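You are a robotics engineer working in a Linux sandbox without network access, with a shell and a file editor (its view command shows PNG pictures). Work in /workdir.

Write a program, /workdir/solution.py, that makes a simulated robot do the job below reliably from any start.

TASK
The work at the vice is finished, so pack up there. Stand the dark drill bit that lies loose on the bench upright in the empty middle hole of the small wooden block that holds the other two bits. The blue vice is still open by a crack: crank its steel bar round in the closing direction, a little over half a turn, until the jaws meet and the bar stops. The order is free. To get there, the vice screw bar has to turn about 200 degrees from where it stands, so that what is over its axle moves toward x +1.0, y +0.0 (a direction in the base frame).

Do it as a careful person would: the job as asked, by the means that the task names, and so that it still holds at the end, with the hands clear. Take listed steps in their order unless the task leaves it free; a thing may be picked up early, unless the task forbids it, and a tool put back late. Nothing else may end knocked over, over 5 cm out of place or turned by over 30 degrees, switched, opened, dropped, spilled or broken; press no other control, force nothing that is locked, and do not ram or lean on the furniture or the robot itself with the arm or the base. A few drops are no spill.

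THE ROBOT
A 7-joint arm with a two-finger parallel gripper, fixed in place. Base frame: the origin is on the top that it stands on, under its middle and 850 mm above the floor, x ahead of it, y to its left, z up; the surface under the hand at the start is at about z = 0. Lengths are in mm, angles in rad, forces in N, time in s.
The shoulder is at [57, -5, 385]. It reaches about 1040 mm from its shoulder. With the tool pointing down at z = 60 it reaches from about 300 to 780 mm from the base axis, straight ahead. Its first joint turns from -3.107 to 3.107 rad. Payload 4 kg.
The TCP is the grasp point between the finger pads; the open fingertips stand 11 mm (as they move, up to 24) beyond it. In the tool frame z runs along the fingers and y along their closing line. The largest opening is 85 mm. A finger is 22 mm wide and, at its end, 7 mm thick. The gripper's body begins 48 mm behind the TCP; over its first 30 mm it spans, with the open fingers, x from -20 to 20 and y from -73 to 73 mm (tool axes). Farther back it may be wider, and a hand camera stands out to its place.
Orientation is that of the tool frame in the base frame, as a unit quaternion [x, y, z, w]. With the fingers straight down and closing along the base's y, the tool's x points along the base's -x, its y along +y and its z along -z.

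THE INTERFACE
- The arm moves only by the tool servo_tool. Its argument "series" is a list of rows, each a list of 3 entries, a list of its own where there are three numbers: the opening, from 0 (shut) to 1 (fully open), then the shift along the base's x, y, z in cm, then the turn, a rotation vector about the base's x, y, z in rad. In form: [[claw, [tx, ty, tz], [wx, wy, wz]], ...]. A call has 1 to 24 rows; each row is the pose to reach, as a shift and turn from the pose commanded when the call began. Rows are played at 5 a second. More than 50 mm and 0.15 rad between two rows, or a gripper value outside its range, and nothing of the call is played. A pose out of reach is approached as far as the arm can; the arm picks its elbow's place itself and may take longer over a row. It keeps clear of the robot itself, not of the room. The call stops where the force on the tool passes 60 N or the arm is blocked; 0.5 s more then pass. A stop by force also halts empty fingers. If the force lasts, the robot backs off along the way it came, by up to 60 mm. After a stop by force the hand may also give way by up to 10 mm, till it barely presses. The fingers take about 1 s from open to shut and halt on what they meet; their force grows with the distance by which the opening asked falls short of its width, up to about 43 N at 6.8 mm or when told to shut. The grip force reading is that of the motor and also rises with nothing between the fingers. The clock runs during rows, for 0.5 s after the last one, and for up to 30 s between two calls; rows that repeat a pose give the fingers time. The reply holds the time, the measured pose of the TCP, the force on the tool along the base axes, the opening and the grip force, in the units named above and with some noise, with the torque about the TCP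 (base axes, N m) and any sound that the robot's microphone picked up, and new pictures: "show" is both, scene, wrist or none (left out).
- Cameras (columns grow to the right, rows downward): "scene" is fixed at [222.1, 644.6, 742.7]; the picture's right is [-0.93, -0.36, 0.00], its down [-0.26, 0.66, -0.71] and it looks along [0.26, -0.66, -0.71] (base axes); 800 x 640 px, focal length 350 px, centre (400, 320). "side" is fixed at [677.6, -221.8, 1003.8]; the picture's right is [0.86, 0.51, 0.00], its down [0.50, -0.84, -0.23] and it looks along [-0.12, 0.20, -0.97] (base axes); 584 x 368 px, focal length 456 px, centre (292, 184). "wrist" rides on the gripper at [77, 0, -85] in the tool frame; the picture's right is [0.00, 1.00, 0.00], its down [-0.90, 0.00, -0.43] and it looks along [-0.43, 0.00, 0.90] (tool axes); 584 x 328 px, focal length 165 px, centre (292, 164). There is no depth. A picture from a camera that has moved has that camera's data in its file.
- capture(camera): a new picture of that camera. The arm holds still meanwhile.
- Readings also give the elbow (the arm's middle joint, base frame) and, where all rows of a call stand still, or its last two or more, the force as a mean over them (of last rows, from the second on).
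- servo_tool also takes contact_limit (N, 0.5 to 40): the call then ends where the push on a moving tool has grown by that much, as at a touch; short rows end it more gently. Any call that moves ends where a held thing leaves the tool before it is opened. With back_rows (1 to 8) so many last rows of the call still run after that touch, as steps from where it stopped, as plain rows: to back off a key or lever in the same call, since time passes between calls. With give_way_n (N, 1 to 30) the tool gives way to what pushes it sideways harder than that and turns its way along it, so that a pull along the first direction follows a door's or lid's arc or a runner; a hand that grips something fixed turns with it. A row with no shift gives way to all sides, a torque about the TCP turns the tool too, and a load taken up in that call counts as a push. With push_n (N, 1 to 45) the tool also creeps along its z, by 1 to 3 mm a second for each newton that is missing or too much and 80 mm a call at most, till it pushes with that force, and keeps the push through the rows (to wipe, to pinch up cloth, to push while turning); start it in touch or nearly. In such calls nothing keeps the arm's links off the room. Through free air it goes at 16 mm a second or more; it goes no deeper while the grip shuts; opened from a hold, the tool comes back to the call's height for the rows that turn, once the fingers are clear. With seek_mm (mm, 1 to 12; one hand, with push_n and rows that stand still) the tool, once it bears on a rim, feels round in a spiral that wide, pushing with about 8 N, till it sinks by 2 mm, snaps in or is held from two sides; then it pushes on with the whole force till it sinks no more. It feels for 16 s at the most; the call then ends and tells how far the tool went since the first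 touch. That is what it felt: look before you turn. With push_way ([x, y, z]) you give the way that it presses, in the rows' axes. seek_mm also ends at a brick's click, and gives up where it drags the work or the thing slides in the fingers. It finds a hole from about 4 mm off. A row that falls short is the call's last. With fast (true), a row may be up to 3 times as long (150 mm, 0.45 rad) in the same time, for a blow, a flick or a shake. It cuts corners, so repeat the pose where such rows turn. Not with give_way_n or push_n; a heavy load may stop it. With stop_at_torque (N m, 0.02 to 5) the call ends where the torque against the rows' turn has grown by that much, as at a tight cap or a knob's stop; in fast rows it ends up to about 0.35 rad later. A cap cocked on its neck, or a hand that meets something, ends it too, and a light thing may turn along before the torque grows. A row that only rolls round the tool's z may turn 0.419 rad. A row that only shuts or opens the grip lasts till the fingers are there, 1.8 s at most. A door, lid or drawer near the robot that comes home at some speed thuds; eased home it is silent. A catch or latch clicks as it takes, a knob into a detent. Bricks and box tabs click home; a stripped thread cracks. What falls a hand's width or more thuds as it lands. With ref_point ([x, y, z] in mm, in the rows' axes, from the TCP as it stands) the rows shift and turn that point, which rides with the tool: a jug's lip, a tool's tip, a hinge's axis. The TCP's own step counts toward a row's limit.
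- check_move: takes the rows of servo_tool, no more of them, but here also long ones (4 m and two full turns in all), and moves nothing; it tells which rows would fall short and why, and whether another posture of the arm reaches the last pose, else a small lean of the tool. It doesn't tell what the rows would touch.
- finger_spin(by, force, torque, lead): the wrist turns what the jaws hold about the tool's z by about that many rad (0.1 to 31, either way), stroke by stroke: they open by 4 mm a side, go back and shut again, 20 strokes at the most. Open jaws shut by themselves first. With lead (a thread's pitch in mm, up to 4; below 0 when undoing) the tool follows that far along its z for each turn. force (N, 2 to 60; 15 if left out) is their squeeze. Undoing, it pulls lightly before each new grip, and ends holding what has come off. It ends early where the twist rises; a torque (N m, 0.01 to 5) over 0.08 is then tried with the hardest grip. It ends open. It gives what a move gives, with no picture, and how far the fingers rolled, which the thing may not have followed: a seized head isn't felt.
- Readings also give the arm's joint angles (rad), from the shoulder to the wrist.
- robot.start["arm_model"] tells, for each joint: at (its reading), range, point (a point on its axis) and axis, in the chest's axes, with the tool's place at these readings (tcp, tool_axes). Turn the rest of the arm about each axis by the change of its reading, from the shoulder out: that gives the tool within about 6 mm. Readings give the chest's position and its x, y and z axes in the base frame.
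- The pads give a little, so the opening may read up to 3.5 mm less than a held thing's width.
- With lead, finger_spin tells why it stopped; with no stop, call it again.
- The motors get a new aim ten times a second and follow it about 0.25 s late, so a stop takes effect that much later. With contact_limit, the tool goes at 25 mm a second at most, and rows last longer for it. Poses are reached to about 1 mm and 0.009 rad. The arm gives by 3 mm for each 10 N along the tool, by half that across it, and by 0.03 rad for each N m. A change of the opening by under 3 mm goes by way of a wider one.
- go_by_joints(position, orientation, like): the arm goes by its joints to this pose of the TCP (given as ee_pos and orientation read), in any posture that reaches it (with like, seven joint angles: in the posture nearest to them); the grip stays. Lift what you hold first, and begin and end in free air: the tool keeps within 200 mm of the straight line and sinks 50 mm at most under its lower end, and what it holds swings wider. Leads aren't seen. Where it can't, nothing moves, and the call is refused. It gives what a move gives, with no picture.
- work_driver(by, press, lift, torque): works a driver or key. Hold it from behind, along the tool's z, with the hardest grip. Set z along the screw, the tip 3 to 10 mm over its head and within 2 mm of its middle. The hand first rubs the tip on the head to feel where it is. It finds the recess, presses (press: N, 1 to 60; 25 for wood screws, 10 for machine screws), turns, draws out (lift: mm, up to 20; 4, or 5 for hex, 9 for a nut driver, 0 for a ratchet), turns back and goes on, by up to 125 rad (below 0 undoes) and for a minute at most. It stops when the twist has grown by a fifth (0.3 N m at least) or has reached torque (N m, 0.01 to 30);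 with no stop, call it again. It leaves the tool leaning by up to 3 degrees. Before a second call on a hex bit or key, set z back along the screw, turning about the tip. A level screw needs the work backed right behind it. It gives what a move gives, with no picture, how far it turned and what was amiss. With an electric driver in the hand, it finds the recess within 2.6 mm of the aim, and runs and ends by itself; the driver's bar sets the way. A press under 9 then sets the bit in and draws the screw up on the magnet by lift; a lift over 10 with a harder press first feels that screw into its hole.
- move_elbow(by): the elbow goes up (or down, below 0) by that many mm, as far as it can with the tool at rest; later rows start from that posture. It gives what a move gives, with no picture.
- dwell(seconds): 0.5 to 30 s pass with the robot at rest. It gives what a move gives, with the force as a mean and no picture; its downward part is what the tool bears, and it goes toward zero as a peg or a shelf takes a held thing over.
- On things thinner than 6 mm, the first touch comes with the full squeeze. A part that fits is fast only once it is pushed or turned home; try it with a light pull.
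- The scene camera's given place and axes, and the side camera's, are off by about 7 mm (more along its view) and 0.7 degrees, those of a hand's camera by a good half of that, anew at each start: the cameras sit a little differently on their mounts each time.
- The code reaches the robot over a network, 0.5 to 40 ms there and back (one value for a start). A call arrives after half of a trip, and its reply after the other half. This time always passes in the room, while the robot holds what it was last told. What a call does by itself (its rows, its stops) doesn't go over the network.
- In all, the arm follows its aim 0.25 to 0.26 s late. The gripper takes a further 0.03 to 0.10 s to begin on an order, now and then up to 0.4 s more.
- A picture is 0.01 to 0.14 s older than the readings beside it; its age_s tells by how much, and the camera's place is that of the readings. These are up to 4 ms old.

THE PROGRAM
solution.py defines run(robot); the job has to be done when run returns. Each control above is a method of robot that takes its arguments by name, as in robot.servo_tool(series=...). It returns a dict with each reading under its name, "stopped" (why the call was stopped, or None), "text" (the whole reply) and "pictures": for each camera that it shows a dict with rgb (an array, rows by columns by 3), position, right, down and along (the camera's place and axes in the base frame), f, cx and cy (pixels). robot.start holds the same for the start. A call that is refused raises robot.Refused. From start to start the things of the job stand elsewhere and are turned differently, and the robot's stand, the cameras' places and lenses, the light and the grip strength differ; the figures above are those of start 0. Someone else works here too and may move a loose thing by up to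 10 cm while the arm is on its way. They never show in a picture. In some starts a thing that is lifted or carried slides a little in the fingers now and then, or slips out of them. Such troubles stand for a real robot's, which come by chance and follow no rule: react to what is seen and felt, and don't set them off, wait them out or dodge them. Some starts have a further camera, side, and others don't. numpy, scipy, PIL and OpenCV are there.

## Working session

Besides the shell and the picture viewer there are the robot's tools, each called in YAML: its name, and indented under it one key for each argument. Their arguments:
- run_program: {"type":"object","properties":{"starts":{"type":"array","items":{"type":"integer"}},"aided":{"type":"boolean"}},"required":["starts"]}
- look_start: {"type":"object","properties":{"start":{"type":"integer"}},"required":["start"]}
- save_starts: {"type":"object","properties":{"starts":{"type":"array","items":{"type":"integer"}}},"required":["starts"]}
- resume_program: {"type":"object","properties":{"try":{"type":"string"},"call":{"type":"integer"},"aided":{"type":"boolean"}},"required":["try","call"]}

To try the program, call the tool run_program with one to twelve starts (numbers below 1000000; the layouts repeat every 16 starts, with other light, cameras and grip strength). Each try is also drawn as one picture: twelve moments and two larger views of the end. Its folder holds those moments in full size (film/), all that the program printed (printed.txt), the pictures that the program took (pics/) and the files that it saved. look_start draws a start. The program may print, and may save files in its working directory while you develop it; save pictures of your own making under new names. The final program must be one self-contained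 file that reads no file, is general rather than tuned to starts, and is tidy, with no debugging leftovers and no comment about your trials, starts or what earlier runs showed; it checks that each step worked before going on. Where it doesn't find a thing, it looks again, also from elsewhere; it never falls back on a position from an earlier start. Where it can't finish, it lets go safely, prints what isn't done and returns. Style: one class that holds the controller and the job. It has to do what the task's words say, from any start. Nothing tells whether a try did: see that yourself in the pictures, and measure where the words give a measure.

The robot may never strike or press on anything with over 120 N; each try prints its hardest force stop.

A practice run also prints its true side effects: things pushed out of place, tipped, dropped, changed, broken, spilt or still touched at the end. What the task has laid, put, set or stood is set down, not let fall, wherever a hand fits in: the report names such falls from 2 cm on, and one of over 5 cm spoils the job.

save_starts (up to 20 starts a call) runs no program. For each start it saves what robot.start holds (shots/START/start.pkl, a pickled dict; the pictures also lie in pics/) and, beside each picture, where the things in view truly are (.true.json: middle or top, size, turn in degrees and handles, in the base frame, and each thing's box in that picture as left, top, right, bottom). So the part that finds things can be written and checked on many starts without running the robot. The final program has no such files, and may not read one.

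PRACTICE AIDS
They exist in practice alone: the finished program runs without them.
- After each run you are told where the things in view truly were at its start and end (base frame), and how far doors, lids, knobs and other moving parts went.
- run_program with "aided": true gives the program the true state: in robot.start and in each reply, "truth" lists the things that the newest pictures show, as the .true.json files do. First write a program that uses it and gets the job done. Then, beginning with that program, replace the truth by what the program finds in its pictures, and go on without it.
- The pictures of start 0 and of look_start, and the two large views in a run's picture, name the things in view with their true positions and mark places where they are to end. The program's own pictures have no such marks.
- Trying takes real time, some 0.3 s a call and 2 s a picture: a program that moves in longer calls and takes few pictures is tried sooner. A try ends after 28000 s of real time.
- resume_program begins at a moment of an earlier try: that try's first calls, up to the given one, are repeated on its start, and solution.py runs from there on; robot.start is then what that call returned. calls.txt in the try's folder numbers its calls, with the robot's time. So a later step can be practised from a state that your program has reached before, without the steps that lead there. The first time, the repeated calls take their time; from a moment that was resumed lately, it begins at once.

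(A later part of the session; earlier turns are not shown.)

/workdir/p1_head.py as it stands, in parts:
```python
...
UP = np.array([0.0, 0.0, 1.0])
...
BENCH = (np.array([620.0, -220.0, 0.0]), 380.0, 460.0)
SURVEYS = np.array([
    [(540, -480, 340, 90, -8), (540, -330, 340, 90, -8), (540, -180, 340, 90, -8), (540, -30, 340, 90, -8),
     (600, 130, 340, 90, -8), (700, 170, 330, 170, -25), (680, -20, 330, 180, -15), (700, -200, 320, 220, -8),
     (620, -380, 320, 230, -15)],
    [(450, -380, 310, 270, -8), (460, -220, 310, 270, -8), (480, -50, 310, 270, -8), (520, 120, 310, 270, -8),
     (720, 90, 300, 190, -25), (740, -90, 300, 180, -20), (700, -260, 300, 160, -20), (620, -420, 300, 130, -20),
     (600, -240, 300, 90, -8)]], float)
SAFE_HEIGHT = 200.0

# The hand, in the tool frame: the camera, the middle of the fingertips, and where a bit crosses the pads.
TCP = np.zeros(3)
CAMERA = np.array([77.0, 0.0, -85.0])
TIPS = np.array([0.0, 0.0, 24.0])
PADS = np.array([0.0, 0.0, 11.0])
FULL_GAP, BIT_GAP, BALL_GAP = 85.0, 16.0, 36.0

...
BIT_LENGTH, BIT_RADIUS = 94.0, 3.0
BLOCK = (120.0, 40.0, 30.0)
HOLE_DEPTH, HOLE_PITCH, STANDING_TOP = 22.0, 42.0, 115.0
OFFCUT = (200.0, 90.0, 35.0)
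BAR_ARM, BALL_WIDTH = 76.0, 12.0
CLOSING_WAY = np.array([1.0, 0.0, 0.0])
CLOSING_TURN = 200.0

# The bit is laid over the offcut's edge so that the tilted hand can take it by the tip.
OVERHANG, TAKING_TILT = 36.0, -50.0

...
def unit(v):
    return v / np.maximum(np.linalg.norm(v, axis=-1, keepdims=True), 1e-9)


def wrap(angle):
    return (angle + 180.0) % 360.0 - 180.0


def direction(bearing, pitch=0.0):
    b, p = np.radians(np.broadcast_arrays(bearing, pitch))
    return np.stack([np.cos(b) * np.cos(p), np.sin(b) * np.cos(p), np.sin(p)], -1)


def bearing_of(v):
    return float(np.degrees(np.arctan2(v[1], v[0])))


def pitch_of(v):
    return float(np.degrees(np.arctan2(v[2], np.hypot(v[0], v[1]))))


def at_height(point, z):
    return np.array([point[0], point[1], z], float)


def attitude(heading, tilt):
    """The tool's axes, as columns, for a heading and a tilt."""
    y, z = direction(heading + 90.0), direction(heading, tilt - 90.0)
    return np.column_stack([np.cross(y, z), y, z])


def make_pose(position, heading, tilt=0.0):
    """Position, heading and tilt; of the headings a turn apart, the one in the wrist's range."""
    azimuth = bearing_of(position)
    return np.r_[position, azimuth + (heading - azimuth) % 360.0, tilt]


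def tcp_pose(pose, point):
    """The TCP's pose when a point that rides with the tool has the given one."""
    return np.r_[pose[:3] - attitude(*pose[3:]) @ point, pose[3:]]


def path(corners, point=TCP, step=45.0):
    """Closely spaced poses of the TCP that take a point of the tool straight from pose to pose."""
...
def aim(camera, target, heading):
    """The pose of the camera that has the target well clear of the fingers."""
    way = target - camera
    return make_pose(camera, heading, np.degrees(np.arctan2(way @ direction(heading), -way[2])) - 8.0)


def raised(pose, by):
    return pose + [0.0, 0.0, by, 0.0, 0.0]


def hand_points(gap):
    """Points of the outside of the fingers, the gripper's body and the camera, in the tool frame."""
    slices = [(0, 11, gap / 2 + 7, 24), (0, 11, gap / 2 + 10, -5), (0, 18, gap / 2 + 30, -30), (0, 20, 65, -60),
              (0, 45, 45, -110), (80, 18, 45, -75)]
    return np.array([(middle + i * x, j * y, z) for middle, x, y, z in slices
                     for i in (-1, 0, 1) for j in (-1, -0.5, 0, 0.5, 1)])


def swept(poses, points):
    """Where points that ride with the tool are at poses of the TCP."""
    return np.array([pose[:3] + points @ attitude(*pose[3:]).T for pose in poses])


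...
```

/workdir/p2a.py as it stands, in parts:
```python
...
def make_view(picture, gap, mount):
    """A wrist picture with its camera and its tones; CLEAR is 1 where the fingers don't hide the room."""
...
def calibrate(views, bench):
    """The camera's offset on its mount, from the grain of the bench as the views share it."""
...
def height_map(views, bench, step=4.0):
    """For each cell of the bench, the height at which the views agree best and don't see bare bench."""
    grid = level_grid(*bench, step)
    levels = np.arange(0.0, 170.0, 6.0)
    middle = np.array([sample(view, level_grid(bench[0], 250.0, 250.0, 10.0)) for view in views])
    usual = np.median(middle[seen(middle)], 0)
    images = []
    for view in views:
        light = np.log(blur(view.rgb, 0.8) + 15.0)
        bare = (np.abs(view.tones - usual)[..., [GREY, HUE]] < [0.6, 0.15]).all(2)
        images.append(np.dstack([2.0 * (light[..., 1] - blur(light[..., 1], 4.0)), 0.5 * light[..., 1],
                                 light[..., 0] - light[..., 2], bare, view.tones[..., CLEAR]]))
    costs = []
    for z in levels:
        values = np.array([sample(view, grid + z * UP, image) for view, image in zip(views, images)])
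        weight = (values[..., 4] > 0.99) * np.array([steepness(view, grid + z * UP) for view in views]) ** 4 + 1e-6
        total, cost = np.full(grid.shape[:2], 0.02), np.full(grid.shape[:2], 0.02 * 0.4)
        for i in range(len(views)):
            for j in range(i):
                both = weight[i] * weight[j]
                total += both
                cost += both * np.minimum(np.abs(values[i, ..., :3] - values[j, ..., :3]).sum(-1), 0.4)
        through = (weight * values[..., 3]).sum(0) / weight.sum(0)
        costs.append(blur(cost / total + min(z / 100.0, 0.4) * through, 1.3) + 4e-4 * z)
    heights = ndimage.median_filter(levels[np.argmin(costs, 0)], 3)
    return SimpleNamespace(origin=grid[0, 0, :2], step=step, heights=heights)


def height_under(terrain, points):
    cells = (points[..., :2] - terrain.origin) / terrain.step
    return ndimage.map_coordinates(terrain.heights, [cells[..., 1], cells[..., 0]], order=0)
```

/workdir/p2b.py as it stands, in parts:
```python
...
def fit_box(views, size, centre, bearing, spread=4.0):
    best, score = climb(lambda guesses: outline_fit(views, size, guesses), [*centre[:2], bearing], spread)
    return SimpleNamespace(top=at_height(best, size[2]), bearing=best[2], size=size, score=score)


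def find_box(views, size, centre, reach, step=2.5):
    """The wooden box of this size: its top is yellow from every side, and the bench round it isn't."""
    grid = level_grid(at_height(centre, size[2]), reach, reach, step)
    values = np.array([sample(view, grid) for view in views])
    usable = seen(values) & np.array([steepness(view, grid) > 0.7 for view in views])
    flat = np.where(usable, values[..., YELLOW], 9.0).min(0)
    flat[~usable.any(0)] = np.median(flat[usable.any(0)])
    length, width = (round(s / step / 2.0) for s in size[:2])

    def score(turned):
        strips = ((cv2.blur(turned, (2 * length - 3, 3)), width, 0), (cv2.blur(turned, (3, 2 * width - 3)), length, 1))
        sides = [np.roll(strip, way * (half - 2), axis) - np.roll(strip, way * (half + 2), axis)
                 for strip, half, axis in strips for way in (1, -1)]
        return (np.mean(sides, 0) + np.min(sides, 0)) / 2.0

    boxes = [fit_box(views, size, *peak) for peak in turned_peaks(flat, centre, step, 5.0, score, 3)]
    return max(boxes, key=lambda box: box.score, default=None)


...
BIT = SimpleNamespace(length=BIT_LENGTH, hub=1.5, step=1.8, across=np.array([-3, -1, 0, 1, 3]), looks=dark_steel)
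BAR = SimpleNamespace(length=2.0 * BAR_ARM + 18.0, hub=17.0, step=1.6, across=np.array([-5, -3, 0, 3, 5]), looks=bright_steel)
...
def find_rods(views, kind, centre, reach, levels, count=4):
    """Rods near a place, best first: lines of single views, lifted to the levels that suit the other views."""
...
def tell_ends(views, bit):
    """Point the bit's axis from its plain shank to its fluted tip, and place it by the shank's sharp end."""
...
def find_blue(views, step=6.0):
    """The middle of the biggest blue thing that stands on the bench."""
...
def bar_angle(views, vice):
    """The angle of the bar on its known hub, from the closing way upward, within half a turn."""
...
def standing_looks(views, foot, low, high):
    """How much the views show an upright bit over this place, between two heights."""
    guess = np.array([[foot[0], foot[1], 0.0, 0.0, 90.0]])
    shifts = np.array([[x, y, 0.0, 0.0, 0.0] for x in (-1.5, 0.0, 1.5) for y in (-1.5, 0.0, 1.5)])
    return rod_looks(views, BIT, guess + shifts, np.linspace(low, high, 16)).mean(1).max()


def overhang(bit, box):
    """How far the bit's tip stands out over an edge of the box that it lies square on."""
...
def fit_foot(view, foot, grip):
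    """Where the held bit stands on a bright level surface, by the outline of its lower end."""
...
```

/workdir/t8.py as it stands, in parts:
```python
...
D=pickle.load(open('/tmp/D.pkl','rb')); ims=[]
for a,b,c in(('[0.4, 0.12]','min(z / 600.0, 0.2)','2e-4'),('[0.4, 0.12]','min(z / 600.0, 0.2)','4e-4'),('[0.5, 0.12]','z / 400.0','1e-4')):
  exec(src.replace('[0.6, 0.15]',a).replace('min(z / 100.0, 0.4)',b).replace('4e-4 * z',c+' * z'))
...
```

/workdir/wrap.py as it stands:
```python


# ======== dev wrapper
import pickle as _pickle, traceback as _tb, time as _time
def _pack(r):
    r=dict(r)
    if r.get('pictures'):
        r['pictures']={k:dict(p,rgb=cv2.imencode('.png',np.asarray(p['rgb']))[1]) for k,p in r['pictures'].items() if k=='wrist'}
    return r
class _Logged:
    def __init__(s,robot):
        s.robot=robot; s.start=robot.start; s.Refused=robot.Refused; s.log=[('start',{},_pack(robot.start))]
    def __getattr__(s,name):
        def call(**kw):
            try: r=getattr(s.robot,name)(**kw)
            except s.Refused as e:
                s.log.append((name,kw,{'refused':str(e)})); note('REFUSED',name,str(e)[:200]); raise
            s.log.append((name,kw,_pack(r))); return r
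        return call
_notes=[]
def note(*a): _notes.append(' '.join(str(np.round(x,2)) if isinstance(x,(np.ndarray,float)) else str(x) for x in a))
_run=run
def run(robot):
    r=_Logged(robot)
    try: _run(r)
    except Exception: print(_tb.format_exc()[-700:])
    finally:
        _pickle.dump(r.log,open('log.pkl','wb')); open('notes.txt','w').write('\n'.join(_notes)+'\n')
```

View /workdir/v/a.png

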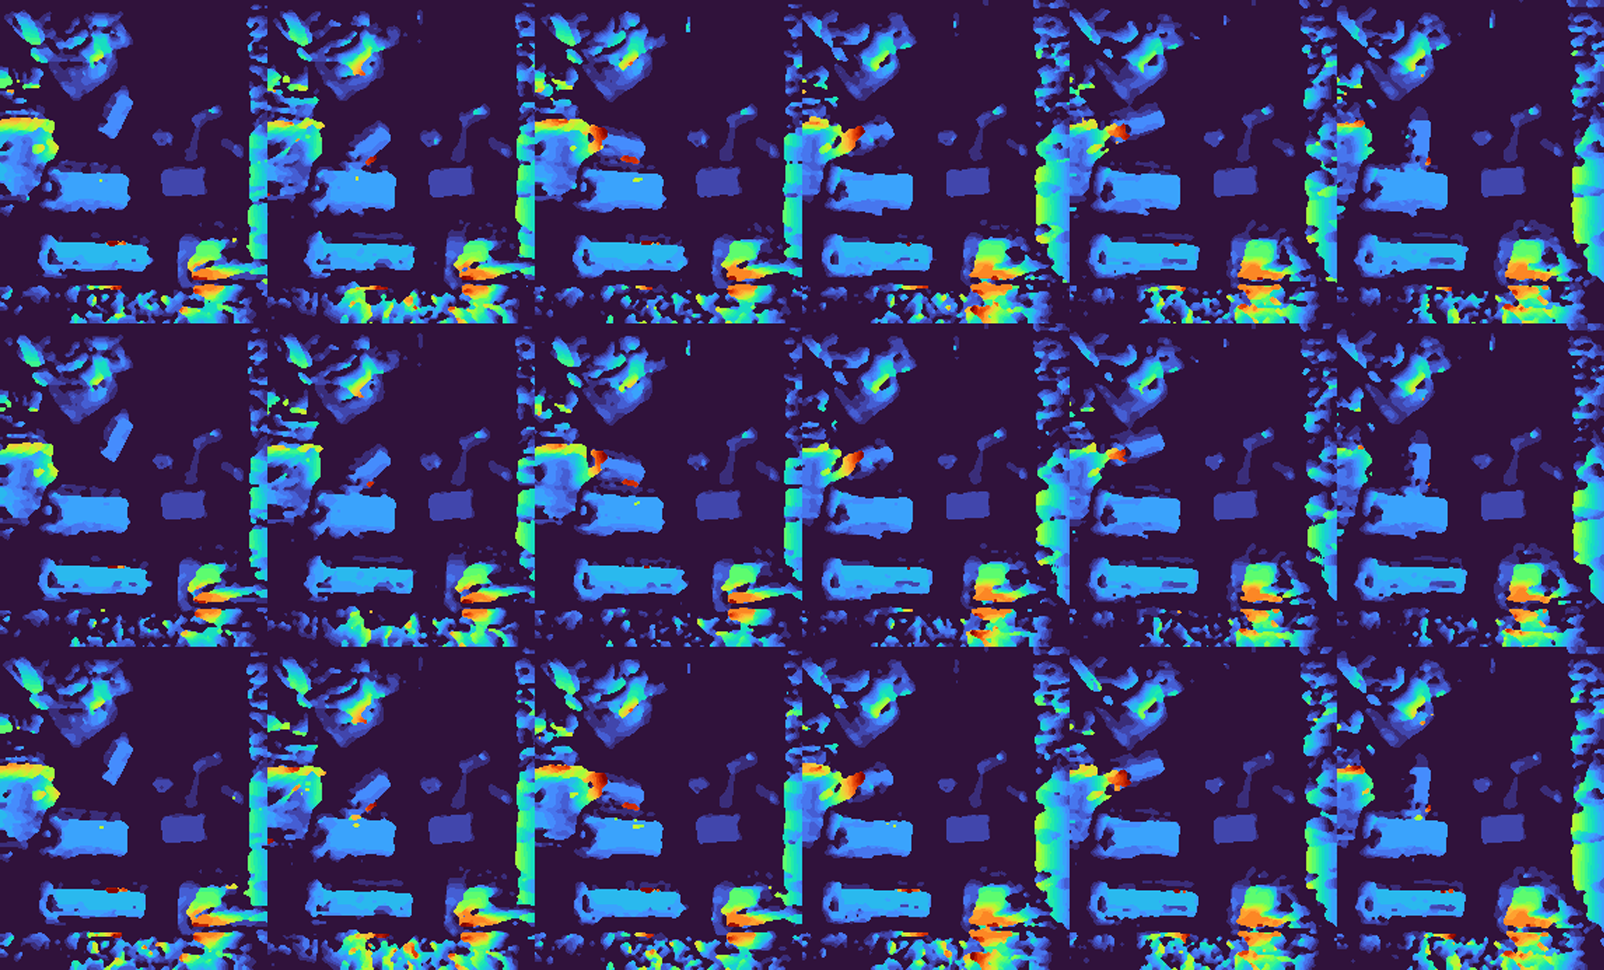

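```bash
cd /workdir && python3 - <<'E'
s=open('p2a.py').read()
s=s.replace('[0.6, 0.15]','[0.4, 0.12]').replace('min(z / 100.0, 0.4)','min(z / 600.0, 0.2)').replace('4e-4 * z','2e-4 * z')
s=s.replace("ndimage.median_filter(levels[np.argmin(costs, 0)], 3)","ndimage.grey_opening(ndimage.median_filter(levels[np.argmin(costs, 0)], 3), size=4)")
open('p2a.py','w').write(s)
E
cat > p3a.py <<'E'

# ---------------------------------------------------------------- the robot and its job

class Setback(Exception):
    """A step didn't work as it should."""


class PackUp:
    def __init__(self, robot):
        self.robot = robot
        self.state = robot.start
        self.opening = 1.0
        self.mount = None
        self.views = self.terrain = self.block = self.offcut = self.vice = None
        self.expected = None    # where the loose bit should be
        self.rest = None        # the pose of the pads at which the bit was taken by its tip
        self.foot = None        # the shank's end in the tool frame, while the bit is held by its tip

    # ------------------------------------------------------------ readings

    @property
    def pos(self):
        return np.array(self.state["ee_pos"], float)

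    @property
    def axes(self):
        return Rotation.from_quat(self.state["orientation"]).as_matrix()

    @property
    def gap(self):
        return self.state["finger_gap"]

    def pose_of(self, point=TCP):
        """The measured pose of a point that rides with the tool."""
        heading = bearing_of(self.axes[:, 1]) - 90.0
        tilt = np.degrees(np.arctan2(self.axes[:, 2] @ direction(heading), -self.axes[2, 2]))
        return make_pose(self.pos + self.axes @ point, heading, tilt)

    def holds_bit(self):
        return self.opening == 0.0 and 3.5 < self.gap < 8.5

    def check_hold(self):
        if not self.holds_bit():
            self.expected, self.foot = SimpleNamespace(centre=at_height(self.pos, 10.0), axis=None), None
            raise Setback("the bit isn't in the fingers")

    # ------------------------------------------------------------ motion

    def rows(self, poses):
        return [[self.opening, ((pose[:3] - self.pos) / 10.0).tolist(),
                 Rotation.from_matrix(attitude(*pose[3:]) @ self.axes.T).as_rotvec().tolist()] for pose in poses]

    def follow(self, poses, **options):
        """Take the TCP through closely spaced poses, and tell whether it got to the last."""
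        for part in np.array_split(poses, -(-len(poses) // 16)):
            self.state = self.robot.servo_tool(series=self.rows(part), **options)
            if self.state["stopped"] or np.linalg.norm(self.pos - part[-1, :3]) > 6.0:
                return False
        return True

    def move(self, *goals, point=TCP, step=45.0, **options):
        """Take a point of the tool straight from goal to goal."""
        return self.follow(path([self.pose_of(point), *goals], point, step), **options)

    def touch(self, goal, point, limit=3.0, step=3.0):
        """Feel toward a goal, and tell whether something was met before it."""
        return not self.move(goal, point=point, step=step, contact_limit=limit)

    def settle(self, goal, point, within=0.3):
        for _ in range(4):
            if np.linalg.norm((goal - self.pose_of(point))[:3]) > within:
                self.move(goal, point=point)

    def reaches(self, *goals, point=TCP):
        poses = path([self.pose_of(point), *goals], point)
        some = poses[np.unique(np.linspace(0, len(poses) - 1, 24).astype(int))]
        return "would fall short" not in self.robot.check_move(series=self.rows(some))["text"]

    def hold_still(self, rows, **options):
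        self.state = self.robot.servo_tool(series=[[self.opening, [0, 0, 0], [0, 0, 0]]] * rows, **options)

    def set_gap(self, gap):
        self.opening = gap / FULL_GAP
        self.hold_still(2)

    def rise(self, z):
        if self.pos[2] < z - 3.0:
            self.move(raised(self.pose_of(), z - self.pos[2]))

    def unwind(self, pose):
        """Go by the joints to a pose high over the bench, into a posture with room to all sides."""
        self.rise(SAFE_HEIGHT + 60.0)
        azimuth = bearing_of(pose)
        like = np.r_[np.radians(azimuth), 0.8, 0.0, 1.3, 0.0, 1.1, np.radians(pose[3] - azimuth - 180.0)]
        self.state = self.robot.go_by_joints(
            position=pose[:3].tolist(), orientation=Rotation.from_matrix(attitude(*pose[3:])).as_quat().tolist(),
            like=like.tolist())

    def travel(self, goal):
        """Take the empty hand to a pose over everything on the way, and tell whether it got there."""
        def route():
            here = self.pose_of()
            z = max(here[2], goal[2])
            z += max(self.overlap([raised(here, z - here[2]), raised(goal, z - goal[2])]) + 25.0, 0.0)
            return [raised(here, z - here[2]), raised(goal, z - goal[2]), goal]

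        if self.state["joint angles"][5] < 0.1 or not self.reaches(*route()):
            self.unwind(make_pose(at_height(unit(goal[:2]) * 550.0, SAFE_HEIGHT + 60.0), bearing_of(goal) + 180.0))
        return self.reaches(*route()) and self.move(*route())

    # ------------------------------------------------------------ room to move

    def ground(self, points):
        """The height of what stands under these points."""
        heights = height_under(self.terrain, points)
        if self.block is not None:
            along, across = (np.abs((points - self.block.top) @ direction(self.block.bearing + a)) for a in (0.0, 90.0))
            heights = np.where((along < BLOCK[0] / 2.0) & (across < BLOCK[1] / 2.0), BLOCK[2], heights)
            heights = np.where(np.hypot(along - HOLE_PITCH, across) < 16.0, STANDING_TOP, heights)
        return heights

    def overlap(self, corners, load=(), point=TCP):
        """How far the hand and its load would reach into things, along straight moves of a point of the tool."""
        poses = path([corners[0], *corners], point, 10.0)
        points = swept(poses, np.array([*hand_points(self.gap), *load]))
        return (self.ground(points) - points[..., 2]).max()

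    # ------------------------------------------------------------ looking

    def look(self):
        self.hold_still(1, show="wrist")
        return make_view(self.state["pictures"]["wrist"], self.gap, np.zeros(6) if self.mount is None else self.mount)

    def look_at(self, target, heading, offsets):
        """Views of a target from camera places given as (ahead, to the left, up) from it."""
        views = []
        for ahead, left, up in offsets:
            camera = target + ahead * direction(heading) + left * direction(heading + 90.0) + up * UP
            lift = self.overlap([aim(camera, target, heading)], point=CAMERA) + 25.0
            if self.travel(tcp_pose(aim(camera + max(lift, 0.0) * UP, target, heading), CAMERA)):
                views.append(self.look())
        if len(views) < 2:
            raise Setback("a place can't be looked at")
        return views

    def survey(self, camera_poses):
        """Look over the whole bench; note its heights, the bit block and the offcut."""
        self.rise(SAFE_HEIGHT)
        self.set_gap(FULL_GAP)
        self.unwind(tcp_pose(camera_poses[0], CAMERA))
        self.views = []
        for pose in camera_poses:
            self.move(pose, point=CAMERA)
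            self.views.append(self.look())
        if self.mount is None:
            self.mount = calibrate(self.views, BENCH)
        self.terrain = height_map(self.views, BENCH)
        self.offcut = find_box(self.views, OFFCUT, BENCH[0], BENCH[2]) or self.offcut
        self.note_block(self.views, BENCH[0], BENCH[2])

    def note_block(self, views, centre, reach):
        """Find the bit block, with its bearing toward the taller of its two bits."""
        block = find_box(views, BLOCK, centre, reach)
        if block is not None:
            ends = [block.top + way * HOLE_PITCH * direction(block.bearing) for way in (1, -1)]
            block.bearing += 180.0 * np.argmax([standing_looks(views, end, 95.0, 110.0) for end in ends])
            self.block = block
        return block is not None

    def sight(self, search):
        """The result of a search, with the bench surveyed anew as long as it gives none."""
        for camera_poses in SURVEYS[::-1]:
            found = search()
            if found is not None:
                return found
            self.survey(camera_poses)
        return search()
E
cat > p3b.py <<'E'

    # ------------------------------------------------------------ the vice

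    def find_vice(self):
        """The bar's hub, plane and angle, sought at both ends of the blue body."""
        blue = find_blue(self.views)
        if blue is None:
            return None
        axle = np.cross(UP, CLOSING_WAY)
        for way in np.sign((blue - BENCH[0]) @ axle) * np.array([1.0, -1.0]):
            hub, views = at_height(blue, 45.0) + way * 145.0 * axle, []
            for _ in range(2):
                views += self.look_at_bar(hub, way)
                bars = find_rods(views, BAR, hub, 130.0, np.arange(-40.0, 135.0, 7.0))
                if not bars or bars[0].score < 0.3:
                    break
                hub = bars[0].centre
            else:
                bearing = bearing_of(CLOSING_WAY)
                if abs(bars[0].axis @ CLOSING_WAY) > 0.7:
                    bearing = bearing_of(bars[0].axis * np.sign(bars[0].axis @ CLOSING_WAY))
                angle = np.degrees(np.arctan2(bars[0].axis[2], bars[0].axis @ direction(bearing)))
                return SimpleNamespace(hub=hub, bearing=bearing, side=way, angle=angle, turned=0.0)
        return None

    def look_at_bar(self, hub, side):
        offsets = [(110.0, 70.0 * side, 240.0), (50.0, 0.0, 240.0), (100.0, -110.0 * side, 210.0)]
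        return self.look_at(hub, bearing_of(CLOSING_WAY) + 180.0, offsets)

    def ball_pose(self, angle):
        """The pose of the pads round the ball at this angle, leaning away from the vice's jaw."""
        vice = self.vice
        tilt = np.interp(angle, [60.0, 200.0, 235.0], [-32.0, -38.0, -45.0])
        return make_pose(vice.hub + BAR_ARM * direction(vice.bearing, angle), vice.bearing + 180.0, tilt)

    def ball_angle(self):
        arm = self.pose_of(BALL)[:3] - self.vice.hub
        return (np.degrees(np.arctan2(arm[2], arm @ direction(self.vice.bearing))) + 60.0) % 360.0 - 60.0

    def crank(self):
        """Take a ball of the bar over the top as far as the hand has room; gives the turn, and whether the bar stopped."""
        start = LAST_ANGLE + 10.0 + (self.vice.angle - LAST_ANGLE - 10.0) % 180.0
        grip = self.ball_pose(start)
        self.set_gap(BALL_GAP)
        before = tcp_pose(grip, BALL + [0.0, 0.0, 50.0])
        if not (self.travel(raised(before, SAFE_HEIGHT - before[2])) and self.move(before)):
            raise Setback("the vice's bar is out of reach")
        try:
            if self.touch(grip, BALL, limit=6.0, step=6.0):
                raise Setback("something is in the way of the vice's bar")
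            self.set_gap(BALL_WIDTH - 3.5)
            stops = []
            while self.ball_angle() > LAST_ANGLE + 2.0 and len(stops) < 8:
                if self.gap < BALL_WIDTH - 2.5:
                    break
                if not self.turn_ball(max(self.ball_angle() - 25.0, LAST_ANGLE)):
                    stops.append(self.ball_angle())
                    if len(stops) > 1 and stops[-2] - stops[-1] < 2.0:
                        return start - stops[-1], True
            return start - self.ball_angle(), False
        finally:
            self.set_gap(BALL_GAP)
            self.move(self.pose_of(BALL), point=BALL + [0.0, 0.0, 50.0])
            self.rise(SAFE_HEIGHT)

    def turn_ball(self, goal):
        """One piece of the arc, easing off whatever force doesn't act along it."""
        self.hold_still(3)
        angle, force = self.ball_angle(), np.array(self.state["wrist_force"])
        along = direction(self.vice.bearing, angle - 90.0)
        shift = self.pose_of(BALL)[:3] - self.ball_pose(angle)[:3] + 0.15 * (force - along * (force @ along))
        arc = [tcp_pose(self.ball_pose(a) + np.r_[shift, 0.0, 0.0], BALL) for a in np.linspace(angle, goal, 9)[1:]]
        return self.follow(np.array(arc), contact_limit=12.0)

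    def close_vice(self):
        """One stroke of the bar; tells whether the vice is shut after it."""
        self.vice = vice = self.vice or self.sight(self.find_vice)
        if vice is None:
            raise Setback("the vice's bar isn't to be seen")
        felt, stopped = self.crank()
        angle = bar_angle(self.look_at_bar(vice.hub, vice.side), vice)
        turn = (vice.angle - angle + 15.0) % 180.0 - 15.0
        vice.angle, vice.turned = angle, vice.turned + turn
        return stopped and abs(turn - felt) < 10.0 and vice.turned > CLOSING_TURN - 25.0

    # ------------------------------------------------------------ finding the bit

    def loose_bits(self, views, centre, reach):
        """Likely places of the loose bit, best first."""
        rods = find_rods(views, BIT, at_height(centre, 10.0), reach, np.arange(3.0, 70.0, 5.0), count=6)
        return [rod for rod in rods if rod.score > 0.25 and rod.centre[2] > -5.0 and abs(pitch_of(rod.axis)) < 50.0]

    def examine(self, guess):
        """The bit as close views from both sides of it show it, if it lies near a guess."""
        for _ in range(3):
            heading = bearing_of(guess.axis)
            heading = min((heading, heading + 180.0), key=lambda h: abs(wrap(h - bearing_of(guess.centre) - 150.0)))
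            views = self.look_at(guess.centre, heading, [(-30.0, 50.0, 190.0), (-30.0, -50.0, 190.0)])
            rods = self.loose_bits(views, guess.centre, 140.0)
            if not rods:
                return None
            near = np.linalg.norm(rods[0].centre - guess.centre) < 25.0 and abs(rods[0].axis @ guess.axis) > 0.85
            guess = rods[0]
            if near:
                return tell_ends(views, guess)
        return None

    def find_bit(self):
        """The loose bit: where it is expected, round about there, or anywhere on the bench."""
        def guesses():
            if self.expected is not None:
                if self.expected.axis is not None:
                    yield self.expected
                place = self.expected.centre
                offsets = [(0.0, 90.0, 270.0), (-110.0, 0.0, 270.0), (0.0, -90.0, 270.0), (70.0, 0.0, 270.0)]
                yield from self.loose_bits(self.look_at(place, bearing_of(place) + 130.0, offsets), place, 260.0)[:2]
            else:
                yield from self.loose_bits(self.views, BENCH[0], BENCH[2])[:3]
            for camera_poses in SURVEYS[::-1]:
                self.survey(camera_poses)
                yield from self.loose_bits(self.views, BENCH[0], BENCH[2])[:3]

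        doubtful = []
        for guess in guesses():
            self.set_gap(BIT_GAP)
            bit = self.examine(guess)
            if bit is not None and bit.score > 0.5:
                return bit
            doubtful += [bit] if bit is not None else []
        if not doubtful:
            raise Setback("the loose bit isn't to be seen")
        return max(doubtful, key=lambda bit: bit.score)

    # ------------------------------------------------------------ laying the bit ready

    def find_offcut(self):
        if self.offcut is not None:
            views = self.look_at(self.offcut.top, bearing_of(self.offcut.top) + 120.0, [(-30.0, 60.0, 260.0), (-30.0, -60.0, 260.0)])
            self.offcut = find_box(views, OFFCUT, self.offcut.top, 260.0)
        return self.offcut

    def choose_rest(self, bit):
        """Where on an edge of the offcut the bit is to lie, and the way its tip is to point."""
        offcut, choices = self.offcut, []
        for bearing in (offcut.bearing + 90.0, offcut.bearing - 90.0):
            for along in (-45.0, 45.0):
                edge = offcut.top + direction(bearing) * OFFCUT[1] / 2.0 + along * direction(offcut.bearing)
                taking = make_pose(edge + 24.0 * direction(bearing) + 50.0 * UP, bearing, TAKING_TILT)
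                cost = max(self.overlap([taking], point=PADS) + 25.0, 0.0) + 0.1 * np.linalg.norm(edge - bit.centre)
                cost += 0.3 * max(220.0 - np.linalg.norm(taking[:3] + 100.0 * direction(bearing) - self.block.top), 0.0)
                choices.append((cost, edge + (OVERHANG - BIT_LENGTH / 2.0) * direction(bearing) + BIT_RADIUS * UP, bearing))
        return min(choices, key=lambda choice: choice[0])[1:]

    def choose_pinch(self, bit):
        """The pose of the fingertips round the bit that has most room, with the bit across the fingers."""
        choices = []
        pitch = pitch_of(bit.axis) if abs(pitch_of(bit.axis)) > 7.0 else 0.0
        for way in (1, -1):
            heading = bearing_of(way * bit.axis)
            for along in (0.0, 15.0, -15.0, 30.0, -30.0):
                pose = make_pose(bit.centre + along * bit.axis, heading, way * np.clip(pitch, -40.0, 40.0))
                points = swept([tcp_pose(pose, TIPS)], hand_points(BIT_GAP + 6.0))
                cost = np.maximum(self.ground(points) - points[..., 2] - 4.0, 0.0).sum() / 5.0 + 0.1 * abs(along - 10.0)
                cost += max(abs(pose[3] - bearing_of(pose) - 170.0) - 100.0, 0.0) / 4.0
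                choices.append((cost, pose, way, along, way * pitch))
        return min(choices, key=lambda choice: choice[0])[1:]

    def lay_ready(self, bit):
        """Pinch the bit from above and lay it on the offcut with its tip over the edge."""
        centre, bearing = self.choose_rest(bit)
        pinch, way, along, slope = self.choose_pinch(bit)
        laying = make_pose(centre + along * direction(bearing), bearing + 90.0 * (1 - way), pinch[4] - slope)
        self.expected = bit
        self.set_gap(BIT_GAP)
        if not self.travel(tcp_pose(raised(pinch, 55.0), TIPS)):
            raise Setback("the bit is out of reach")
        self.touch(raised(pinch, 6.0), TIPS, limit=5.0, step=6.0)
        self.settle(raised(pinch, 6.0), TIPS, within=0.6) if not self.state["stopped"] else None
        if self.pose_of(TIPS)[2] < pinch[2] + 9.0:
            self.touch(raised(pinch, -7.0), TIPS, step=2.0)
        if self.pose_of(TIPS)[2] > pinch[2] + 1.0:
            raise Setback("there is no room for the fingers round the bit")
        self.set_gap(0.0)
        self.check_hold()
        held = self.axes.T @ (bit.centre + along * bit.axis - self.pos) * [0.0, 0.0, 1.0]
        load = [held + self.axes.T @ bit.axis * (s - along) for s in np.linspace(-55.0, 55.0, 12)]
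        here = self.pose_of(held)
        z = max(here[2] + 15.0, CARRY_HEIGHT)
        z += max(self.overlap([raised(here, z - here[2]), raised(laying, z - laying[2])], load, held) + 10.0, 0.0)
        self.move(raised(here, z - here[2]), raised(laying, z - laying[2]), raised(laying, 12.0), point=held, step=20.0)
        self.check_hold()
        self.touch(raised(laying, -4.0), held, step=2.0)
        self.set_gap(BIT_GAP)
        self.move(raised(self.pose_of(), 30.0))
        self.expected = SimpleNamespace(centre=centre, axis=direction(bearing))

    # ------------------------------------------------------------ standing the bit in its hole

    def take_by_tip(self, bit):
        """Grip the overhanging tip with the tilted hand, deep between the pads."""
        axis = unit(at_height(bit.axis, 0.0))
        centre = at_height(bit.centre, OFFCUT[2] + BIT_RADIUS)
        reach = BIT_LENGTH / 2.0 - min(overhang(bit, self.offcut) - 22.0, 14.0)
        self.rest = make_pose(centre + reach * axis, bearing_of(axis), TAKING_TILT)
        self.expected = bit
        self.set_gap(BIT_GAP)
        if not self.travel(tcp_pose(raised(self.rest, 45.0), PADS)):
            raise Setback("the bit's tip is out of reach")
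        if self.touch(self.rest, PADS, limit=4.0, step=5.0):
            raise Setback("something is in the way of the bit's tip")
        self.settle(self.rest, PADS, within=0.6)
        self.set_gap(0.0)
        self.check_hold()
        self.foot = self.axes.T @ (centre - axis * BIT_LENGTH / 2.0 - self.pos) * [1.0, 0.0, 1.0]

    def upright_tilt(self):
        x, _, z = self.foot - PADS
        return np.degrees(np.arctan2(x, z))

    def choose_heading(self):
        """A heading for the insertion that keeps the hand off the other two bits and off what stands round."""
        block, choices = self.block, []
        for side in (1, -1):
            for turn in np.arange(-45.0, 16.0, 10.0):
                pose = make_pose(block.top - HOLE_DEPTH * UP, block.bearing + side * (90.0 + turn), self.upright_tilt())
                body = swept([tcp_pose(pose, self.foot)], hand_points(BIT_GAP)[45:])
                cost = max((height_under(self.terrain, body) - body[..., 2]).max() + 20.0, 0.0) + 0.3 * abs(turn + 10.0)
                off_best = pose[3] - bearing_of(pose) - 260.0
                choices.append((cost + 0.2 * abs(off_best) + 3.0 * max(off_best - 60.0, 0.0), pose))
        for _, pose in sorted(choices, key=lambda choice: choice[0]):
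            if self.reaches(raised(pose, 50.0), pose, point=self.foot):
                return pose[3]
        raise Setback("the bit block is out of reach")

    def carry(self, *goals):
        """Move the upright bit's foot low over the bench."""
        done = self.move(*goals, point=self.foot, step=25.0)
        self.check_hold()
        if not done:
            raise Setback("the way with the bit is blocked")

    def bring_to_block(self):
        """Swing the bit upright and take it to just over the block, beside the hole; gives that pose."""
        here = self.pose_of(self.foot)
        lifted = raised(here, CARRY_HEIGHT - here[2])
        self.carry(lifted, np.r_[lifted[:4], self.upright_tilt()])
        for _ in range(3):
            block, here, heading = self.block, self.pose_of(self.foot), self.choose_heading()
            beside = make_pose(block.top - 13.0 * direction(block.bearing) + 15.0 * UP, heading, self.upright_tilt())
            normal = direction(block.bearing + 90.0)
            before = beside + np.r_[45.0 * normal * np.sign((here - beside)[:3] @ normal), 0.0, 0.0]
            way = np.linspace(here[:3], before[:3], 60)
            z = max(self.ground(way).max() + 15.0, CARRY_HEIGHT, here[2])
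            self.carry(np.r_[here[:2], z, beside[3:]], raised(before, z - before[2]), raised(before, CARRY_HEIGHT - before[2]))
            blocked = self.touch(beside, self.foot, limit=4.0, step=5.0)
            self.check_hold()
            seen_block = fit_box([self.look()], BLOCK, block.top, block.bearing)
            if not blocked and seen_block.score > 0.15 and np.linalg.norm(seen_block.top - block.top) < 5.0:
                return beside
            self.find_block_again()
        raise Setback("the bit block isn't where it was seen")

    def find_block_again(self):
        """With the bit in the hand, look for the block from above the other bits."""
        here, views = self.pose_of(self.foot), []
        self.carry(raised(here, STANDING_TOP + 25.0 - here[2]))
        for left in (-60.0, 60.0):
            place = at_height(self.block.top + left * direction(here[3] + 90.0), STANDING_TOP + 25.0)
            self.carry(make_pose(place, here[3], 5.0))
            views.append(self.look())
        self.carry(np.r_[self.pose_of(self.foot)[:4], here[4]])
        self.note_block(views, self.block.top, 220.0)

    def aim_at_hole(self, beside):
        """Stand the bit on the block to see where its foot is; gives the foot's pose in the hole's mouth."""
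        if not self.touch(raised(beside, -25.0), self.foot, step=2.0):
            self.check_hold()
            raise Setback("the block's top wasn't felt")
        view = self.look()
        self.check_hold()
        foot = fit_foot(view, at_height(self.pose_of(self.foot), BLOCK[2]), self.pose_of(PADS)[:3])
        self.block = fit_box([view], BLOCK, self.block.top, self.block.bearing, spread=2.0)
        self.foot = self.axes.T @ (foot - self.pos)
        return make_pose(self.block.top, beside[3], self.upright_tilt())

    def insert(self):
        """Put the bit into the middle hole, down to its floor, and let go."""
        beside = self.bring_to_block()
        for _ in range(3):
            mouth = self.aim_at_hole(beside)
            self.carry(raised(self.pose_of(self.foot), 4.0), raised(mouth, 4.0))
            self.settle(raised(mouth, 4.0), self.foot)
            self.touch(raised(mouth, -HOLE_DEPTH - 4.0), self.foot, limit=4.0, step=2.0)
            depth = mouth[2] - self.pose_of(self.foot)[2]
            if depth > HOLE_DEPTH - 5.0 or not self.holds_bit():
                break
            self.carry(raised(self.pose_of(self.foot), depth + 5.0), beside)
        else:
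            raise Setback("the bit doesn't go into the hole")
        self.set_gap(BIT_GAP)
        self.move(self.pose_of(PADS), point=PADS + [0.0, 0.0, 60.0], step=15.0)
        self.expected, self.foot = SimpleNamespace(centre=at_height(self.block.top, 10.0), axis=None), None

    def check_block(self):
        """Look at the block from close by; tells whether a bit stands in its middle hole."""
        if self.block is None:
            return None
        heading = min((self.block.bearing + 90.0, self.block.bearing - 90.0),
                      key=lambda h: abs(wrap(h - bearing_of(self.block.top) - 230.0)))
        views = self.look_at(self.block.top, heading, [(-90.0, 50.0, 240.0), (-90.0, -50.0, 240.0), (30.0, 0.0, 250.0)])
        if not self.note_block(views, self.block.top, 220.0):
            return None
        return standing_looks(views[:2], self.block.top, 45.0, 95.0) > 0.3

    def stand_bit(self):
        """One step toward the bit standing in its hole; tells whether it stands there."""
        self.set_gap(BIT_GAP)
        stands = self.sight(self.check_block)
        if stands is None:
            raise Setback("the bit block isn't to be seen")
        if not stands:
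            if self.sight(self.find_offcut) is None:
                raise Setback("there is nothing to lay the bit on")
            bit = self.find_bit()
            if 28.0 < overhang(bit, self.offcut) < 46.0:
                self.take_by_tip(bit)
                self.insert()
            else:
                self.lay_ready(bit)
        return stands

    # ------------------------------------------------------------ the whole job

    def let_go(self):
        """Set down the bit if it is still held, and lift the open hand clear."""
        if self.holds_bit() and self.foot is not None:
            here = self.pose_of(self.foot)
            lying = raised(self.rest, 20.0) + np.r_[attitude(*self.rest[3:]) @ (self.foot - PADS), 0.0, 0.0]
            high = max(here[2], STANDING_TOP + 10.0)
            self.move(raised(here, high - here[2]), np.r_[lying[:2], high, lying[3], here[4]],
                      np.r_[lying[:4], here[4]], lying, point=self.foot, step=25.0)
            self.touch(raised(self.rest, -3.0), PADS)
        elif self.holds_bit():
            self.touch(raised(self.pose_of(TIPS), -self.pose_of(TIPS)[2] - 3.0), TIPS, step=5.0)
        self.foot = None
        if self.gap < BIT_GAP - 2.0:
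            self.set_gap(BIT_GAP)
        self.rise(SAFE_HEIGHT)

    def persist(self, step, tries):
        """Repeat a step until it tells that its part of the job is done."""
        for _ in range(tries):
            try:
                if step():
                    return True
            except (Setback, self.robot.Refused) as trouble:
                print(f"Trying again: {trouble}.")
                self.let_go()
        return False

    def run(self):
        self.survey(SURVEYS[0])
        shut = self.persist(self.close_vice, 6)
        stands = self.persist(self.stand_bit, 24)
        self.let_go()
        print("The vice is shut." if shut else "Not done: the vice isn't shut.")
        print("The bit stands in its hole." if stands else "Not done: the bit doesn't stand in its hole.")


def run(robot):
    PackUp(robot).run()
E
python3 - <<'E'
s=open('/workdir/p1_head.py').read()
s=s.replace("SAFE_HEIGHT = 200.0","SAFE_HEIGHT, CARRY_HEIGHT = 200.0, 58.0")
s=s.replace('''# The hand, in the tool frame: the camera, the middle of the fingertips, and where a bit crosses the pads.''','''# The hand, in the tool frame: the camera, the fingertips, and where the pads hold the bit and the bar's ball.''')
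s=s.replace("FULL_GAP, BIT_GAP","BALL = np.array([0.0, 0.0, 6.0])\nFULL_GAP, BIT_GAP")
s=s.replace("CLOSING_TURN = 200.0","CLOSING_TURN = 200.0\n\n# Past this angle over the hub the hand that holds a ball would meet the vice's jaw.\nLAST_ANGLE = 52.0")
open('/workdir/p1_head.py','w').write(s)
s=open('/workdir/p2b.py').read()
s=s.replace('''    return max(boxes, key=lambda box: box.score, default=None)''','''    return max((box for box in boxes if box.score > 0.17), key=lambda box: box.score, default=None)''')
open('/workdir/p2b.py','w').write(s)
s=open('/workdir/wrap.py').read()
s=s.replace("_run=run\n",'''def _short(x):
    if isinstance(x,SimpleNamespace): return '{'+' '.join(f'{k}={_short(v)}' for k,v in vars(x).items() if k in('top','bearing','score','centre','axis','hub','angle','turned'))+'}'
    if isinstance(x,(list,tuple)): return '['+' '.join(_short(v) for v in x[:4])+']'
    if isinstance(x,np.ndarray): return '('+','.join('%.1f'%v if abs(v)>1 else '%.2f'%v for v in x.ravel()[:6])+')'
    if isinstance(x,(float,np.floating)): return '%.2f'%x
    return str(x)
_job=[None]
def _truth(j):
    t=j.state.get('truth') or []
    return ' '.join(f"T:{x['centre']} {x['yaw']} {x['tilt']}" if 'bit' in x['name'] else f"V:{x['now']}" for x in t if x['name'] in('medium drill bit','vice screw bar'))
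def _trace(f,name):
    def g(*a,**k):
        if a and isinstance(a[0],PackUp): _job[0]=a[0]
        try: r=f(*a,**k); return r
        except Exception as e: r='!'+repr(e)[:80]; raise
        except BaseException: r='END'; raise
        finally:
            j=_job[0]; s=j.state if j else {}
            extra=f" | p{_short(j.pose_of())} g{s['finger_gap']} F{s['wrist_force']} q6={s['joint angles'][5]:.1f} {(s.get('stopped') or '')[:30]} {_truth(j)}" if a and isinstance(a[0],PackUp) else ''
            note(f"#{len(j.robot.log)-1 if j and hasattr(j.robot,'log') and isinstance(j.robot,_Logged) else ''}",name,_short(r),extra)
    return g
for _n in 'unwind find_vice turn_ball crank close_vice loose_bits examine choose_rest choose_pinch lay_ready take_by_tip choose_heading bring_to_block find_block_again aim_at_hole insert check_block let_go touch survey'.split():
    if hasattr(PackUp,_n): setattr(PackUp,_n,_trace(getattr(PackUp,_n),_n))
for _n in 'bar_angle fit_foot overhang standing_looks find_box calibrate'.split(): globals()[_n]=_trace(globals()[_n],_n)
_run=run
''')
open('/workdir/wrap.py','w').write(s)
E
cat > build.sh <<'E'
#!/bin/sh
cd /workdir; cat p1_head.py p2a.py p2b.py p3a.py p3b.py > solution.py
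[ -n "$2" ] && cat $2 >> solution.py
[ "$1" = dev ] && cat wrap.py >> solution.py
python3 -c "import solution"
E
chmod +x build.sh; ./build.sh dev
```

```text
(no output)
```

run_program:
  starts: [5]
  aided: true

```text
start 5: the program ran to its end; ended at 325 s after 296 calls; force stops 0; side effects: none; picture: runs/013_start5/film.png
truly, at the start (base frame, mm): medium drill bit middle [651.0, -28.0, 3.0], turned 180.0 degrees; bit block slot top [618.0, -313.0, 7.0], turned -115.0 degrees; vice screw bar middle [830.0, 198.0, 46.0], turned to 200.0 degrees (shut 0.0, open 200.0); marked pine block middle [500.0, -140.0, 18.0], turned -176.0 degrees; thick drill bit middle [600.0, -351.0, 61.0], turned -115.0 degrees; cardboard box lid middle [265.0, -248.0, 76.0], turned -175.0 degrees; drill bit block middle [618.0, -313.0, 15.0], turned -115.0 degrees; wire wheel middle [700.0, -280.0, 25.0], turned 180.0 degrees; timber batten middle [520.0, 50.0, 20.0], turned -178.0 degrees; rusty steel plate middle [760.0, -160.0, 6.0], turned 175.0 degrees
truly, at the end (base frame, mm): medium drill bit middle [618.0, -313.0, 55.0], turned 47.0 degrees; bit block slot top [619.0, -313.0, 7.0], turned -115.0 degrees; vice screw bar middle [830.0, 195.0, 46.0], turned to -0.0 degrees (shut 0.0, open 200.0); thick drill bit middle [601.0, -351.0, 61.0], turned -115.0 degrees; drill bit block middle [619.0, -313.0, 15.0], turned -115.0 degrees; marked pine block middle [500.0, -140.0, 18.0], turned -176.0 degrees; wire wheel middle [700.0, -280.0, 25.0], turned 180.0 degrees; eye bolt middle [785.0, -265.0, 4.0], turned -75.0 degrees; rusty steel plate middle [760.0, -160.0, 6.0], turned 175.0 degrees; cardboard box lid middle [265.0, -248.0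, 76.0], turned -175.0 degrees; white rag middle [486.0, -551.0, 22.0], its own corners [[598.0, -547.0, 3.0], [503.0, -629.0, 4.0], [364.0, -619.0, 3.0], [451.0, -438.0, 3.0]], 31% lying open; coach bolt middle [820.0, -350.0, 12.0], turned -20.0 degrees; timber batten middle [520.0, 50.0, 20.0], turned -178.0 degrees; bolt middle [890.0, -260.0, 9.0], turned -152.0 degrees; sealed battery middle [247.0, -492.0, 48.0], turned -179.0 degrees; polystyrene block middle [552.0, -704.0, 67.0], turned -157.0 degrees
truly, parts that move: vice screw bar turns from 0 (shut) to 200 (open) degrees: 200 at the start, 0 to 200 on the way, -0 at the end; vice jaw slides from 0 (shut) to 80 (open) mm: 3.3 at the start, 0 to 3.3 on the way, 0 at the end; drill chuck turns from 0 (shut) to 360 (open) degrees: 0 at the start, 0 to 0 on the way, 0 at the end
The vice is shut.
The bit stands in its hole.
```

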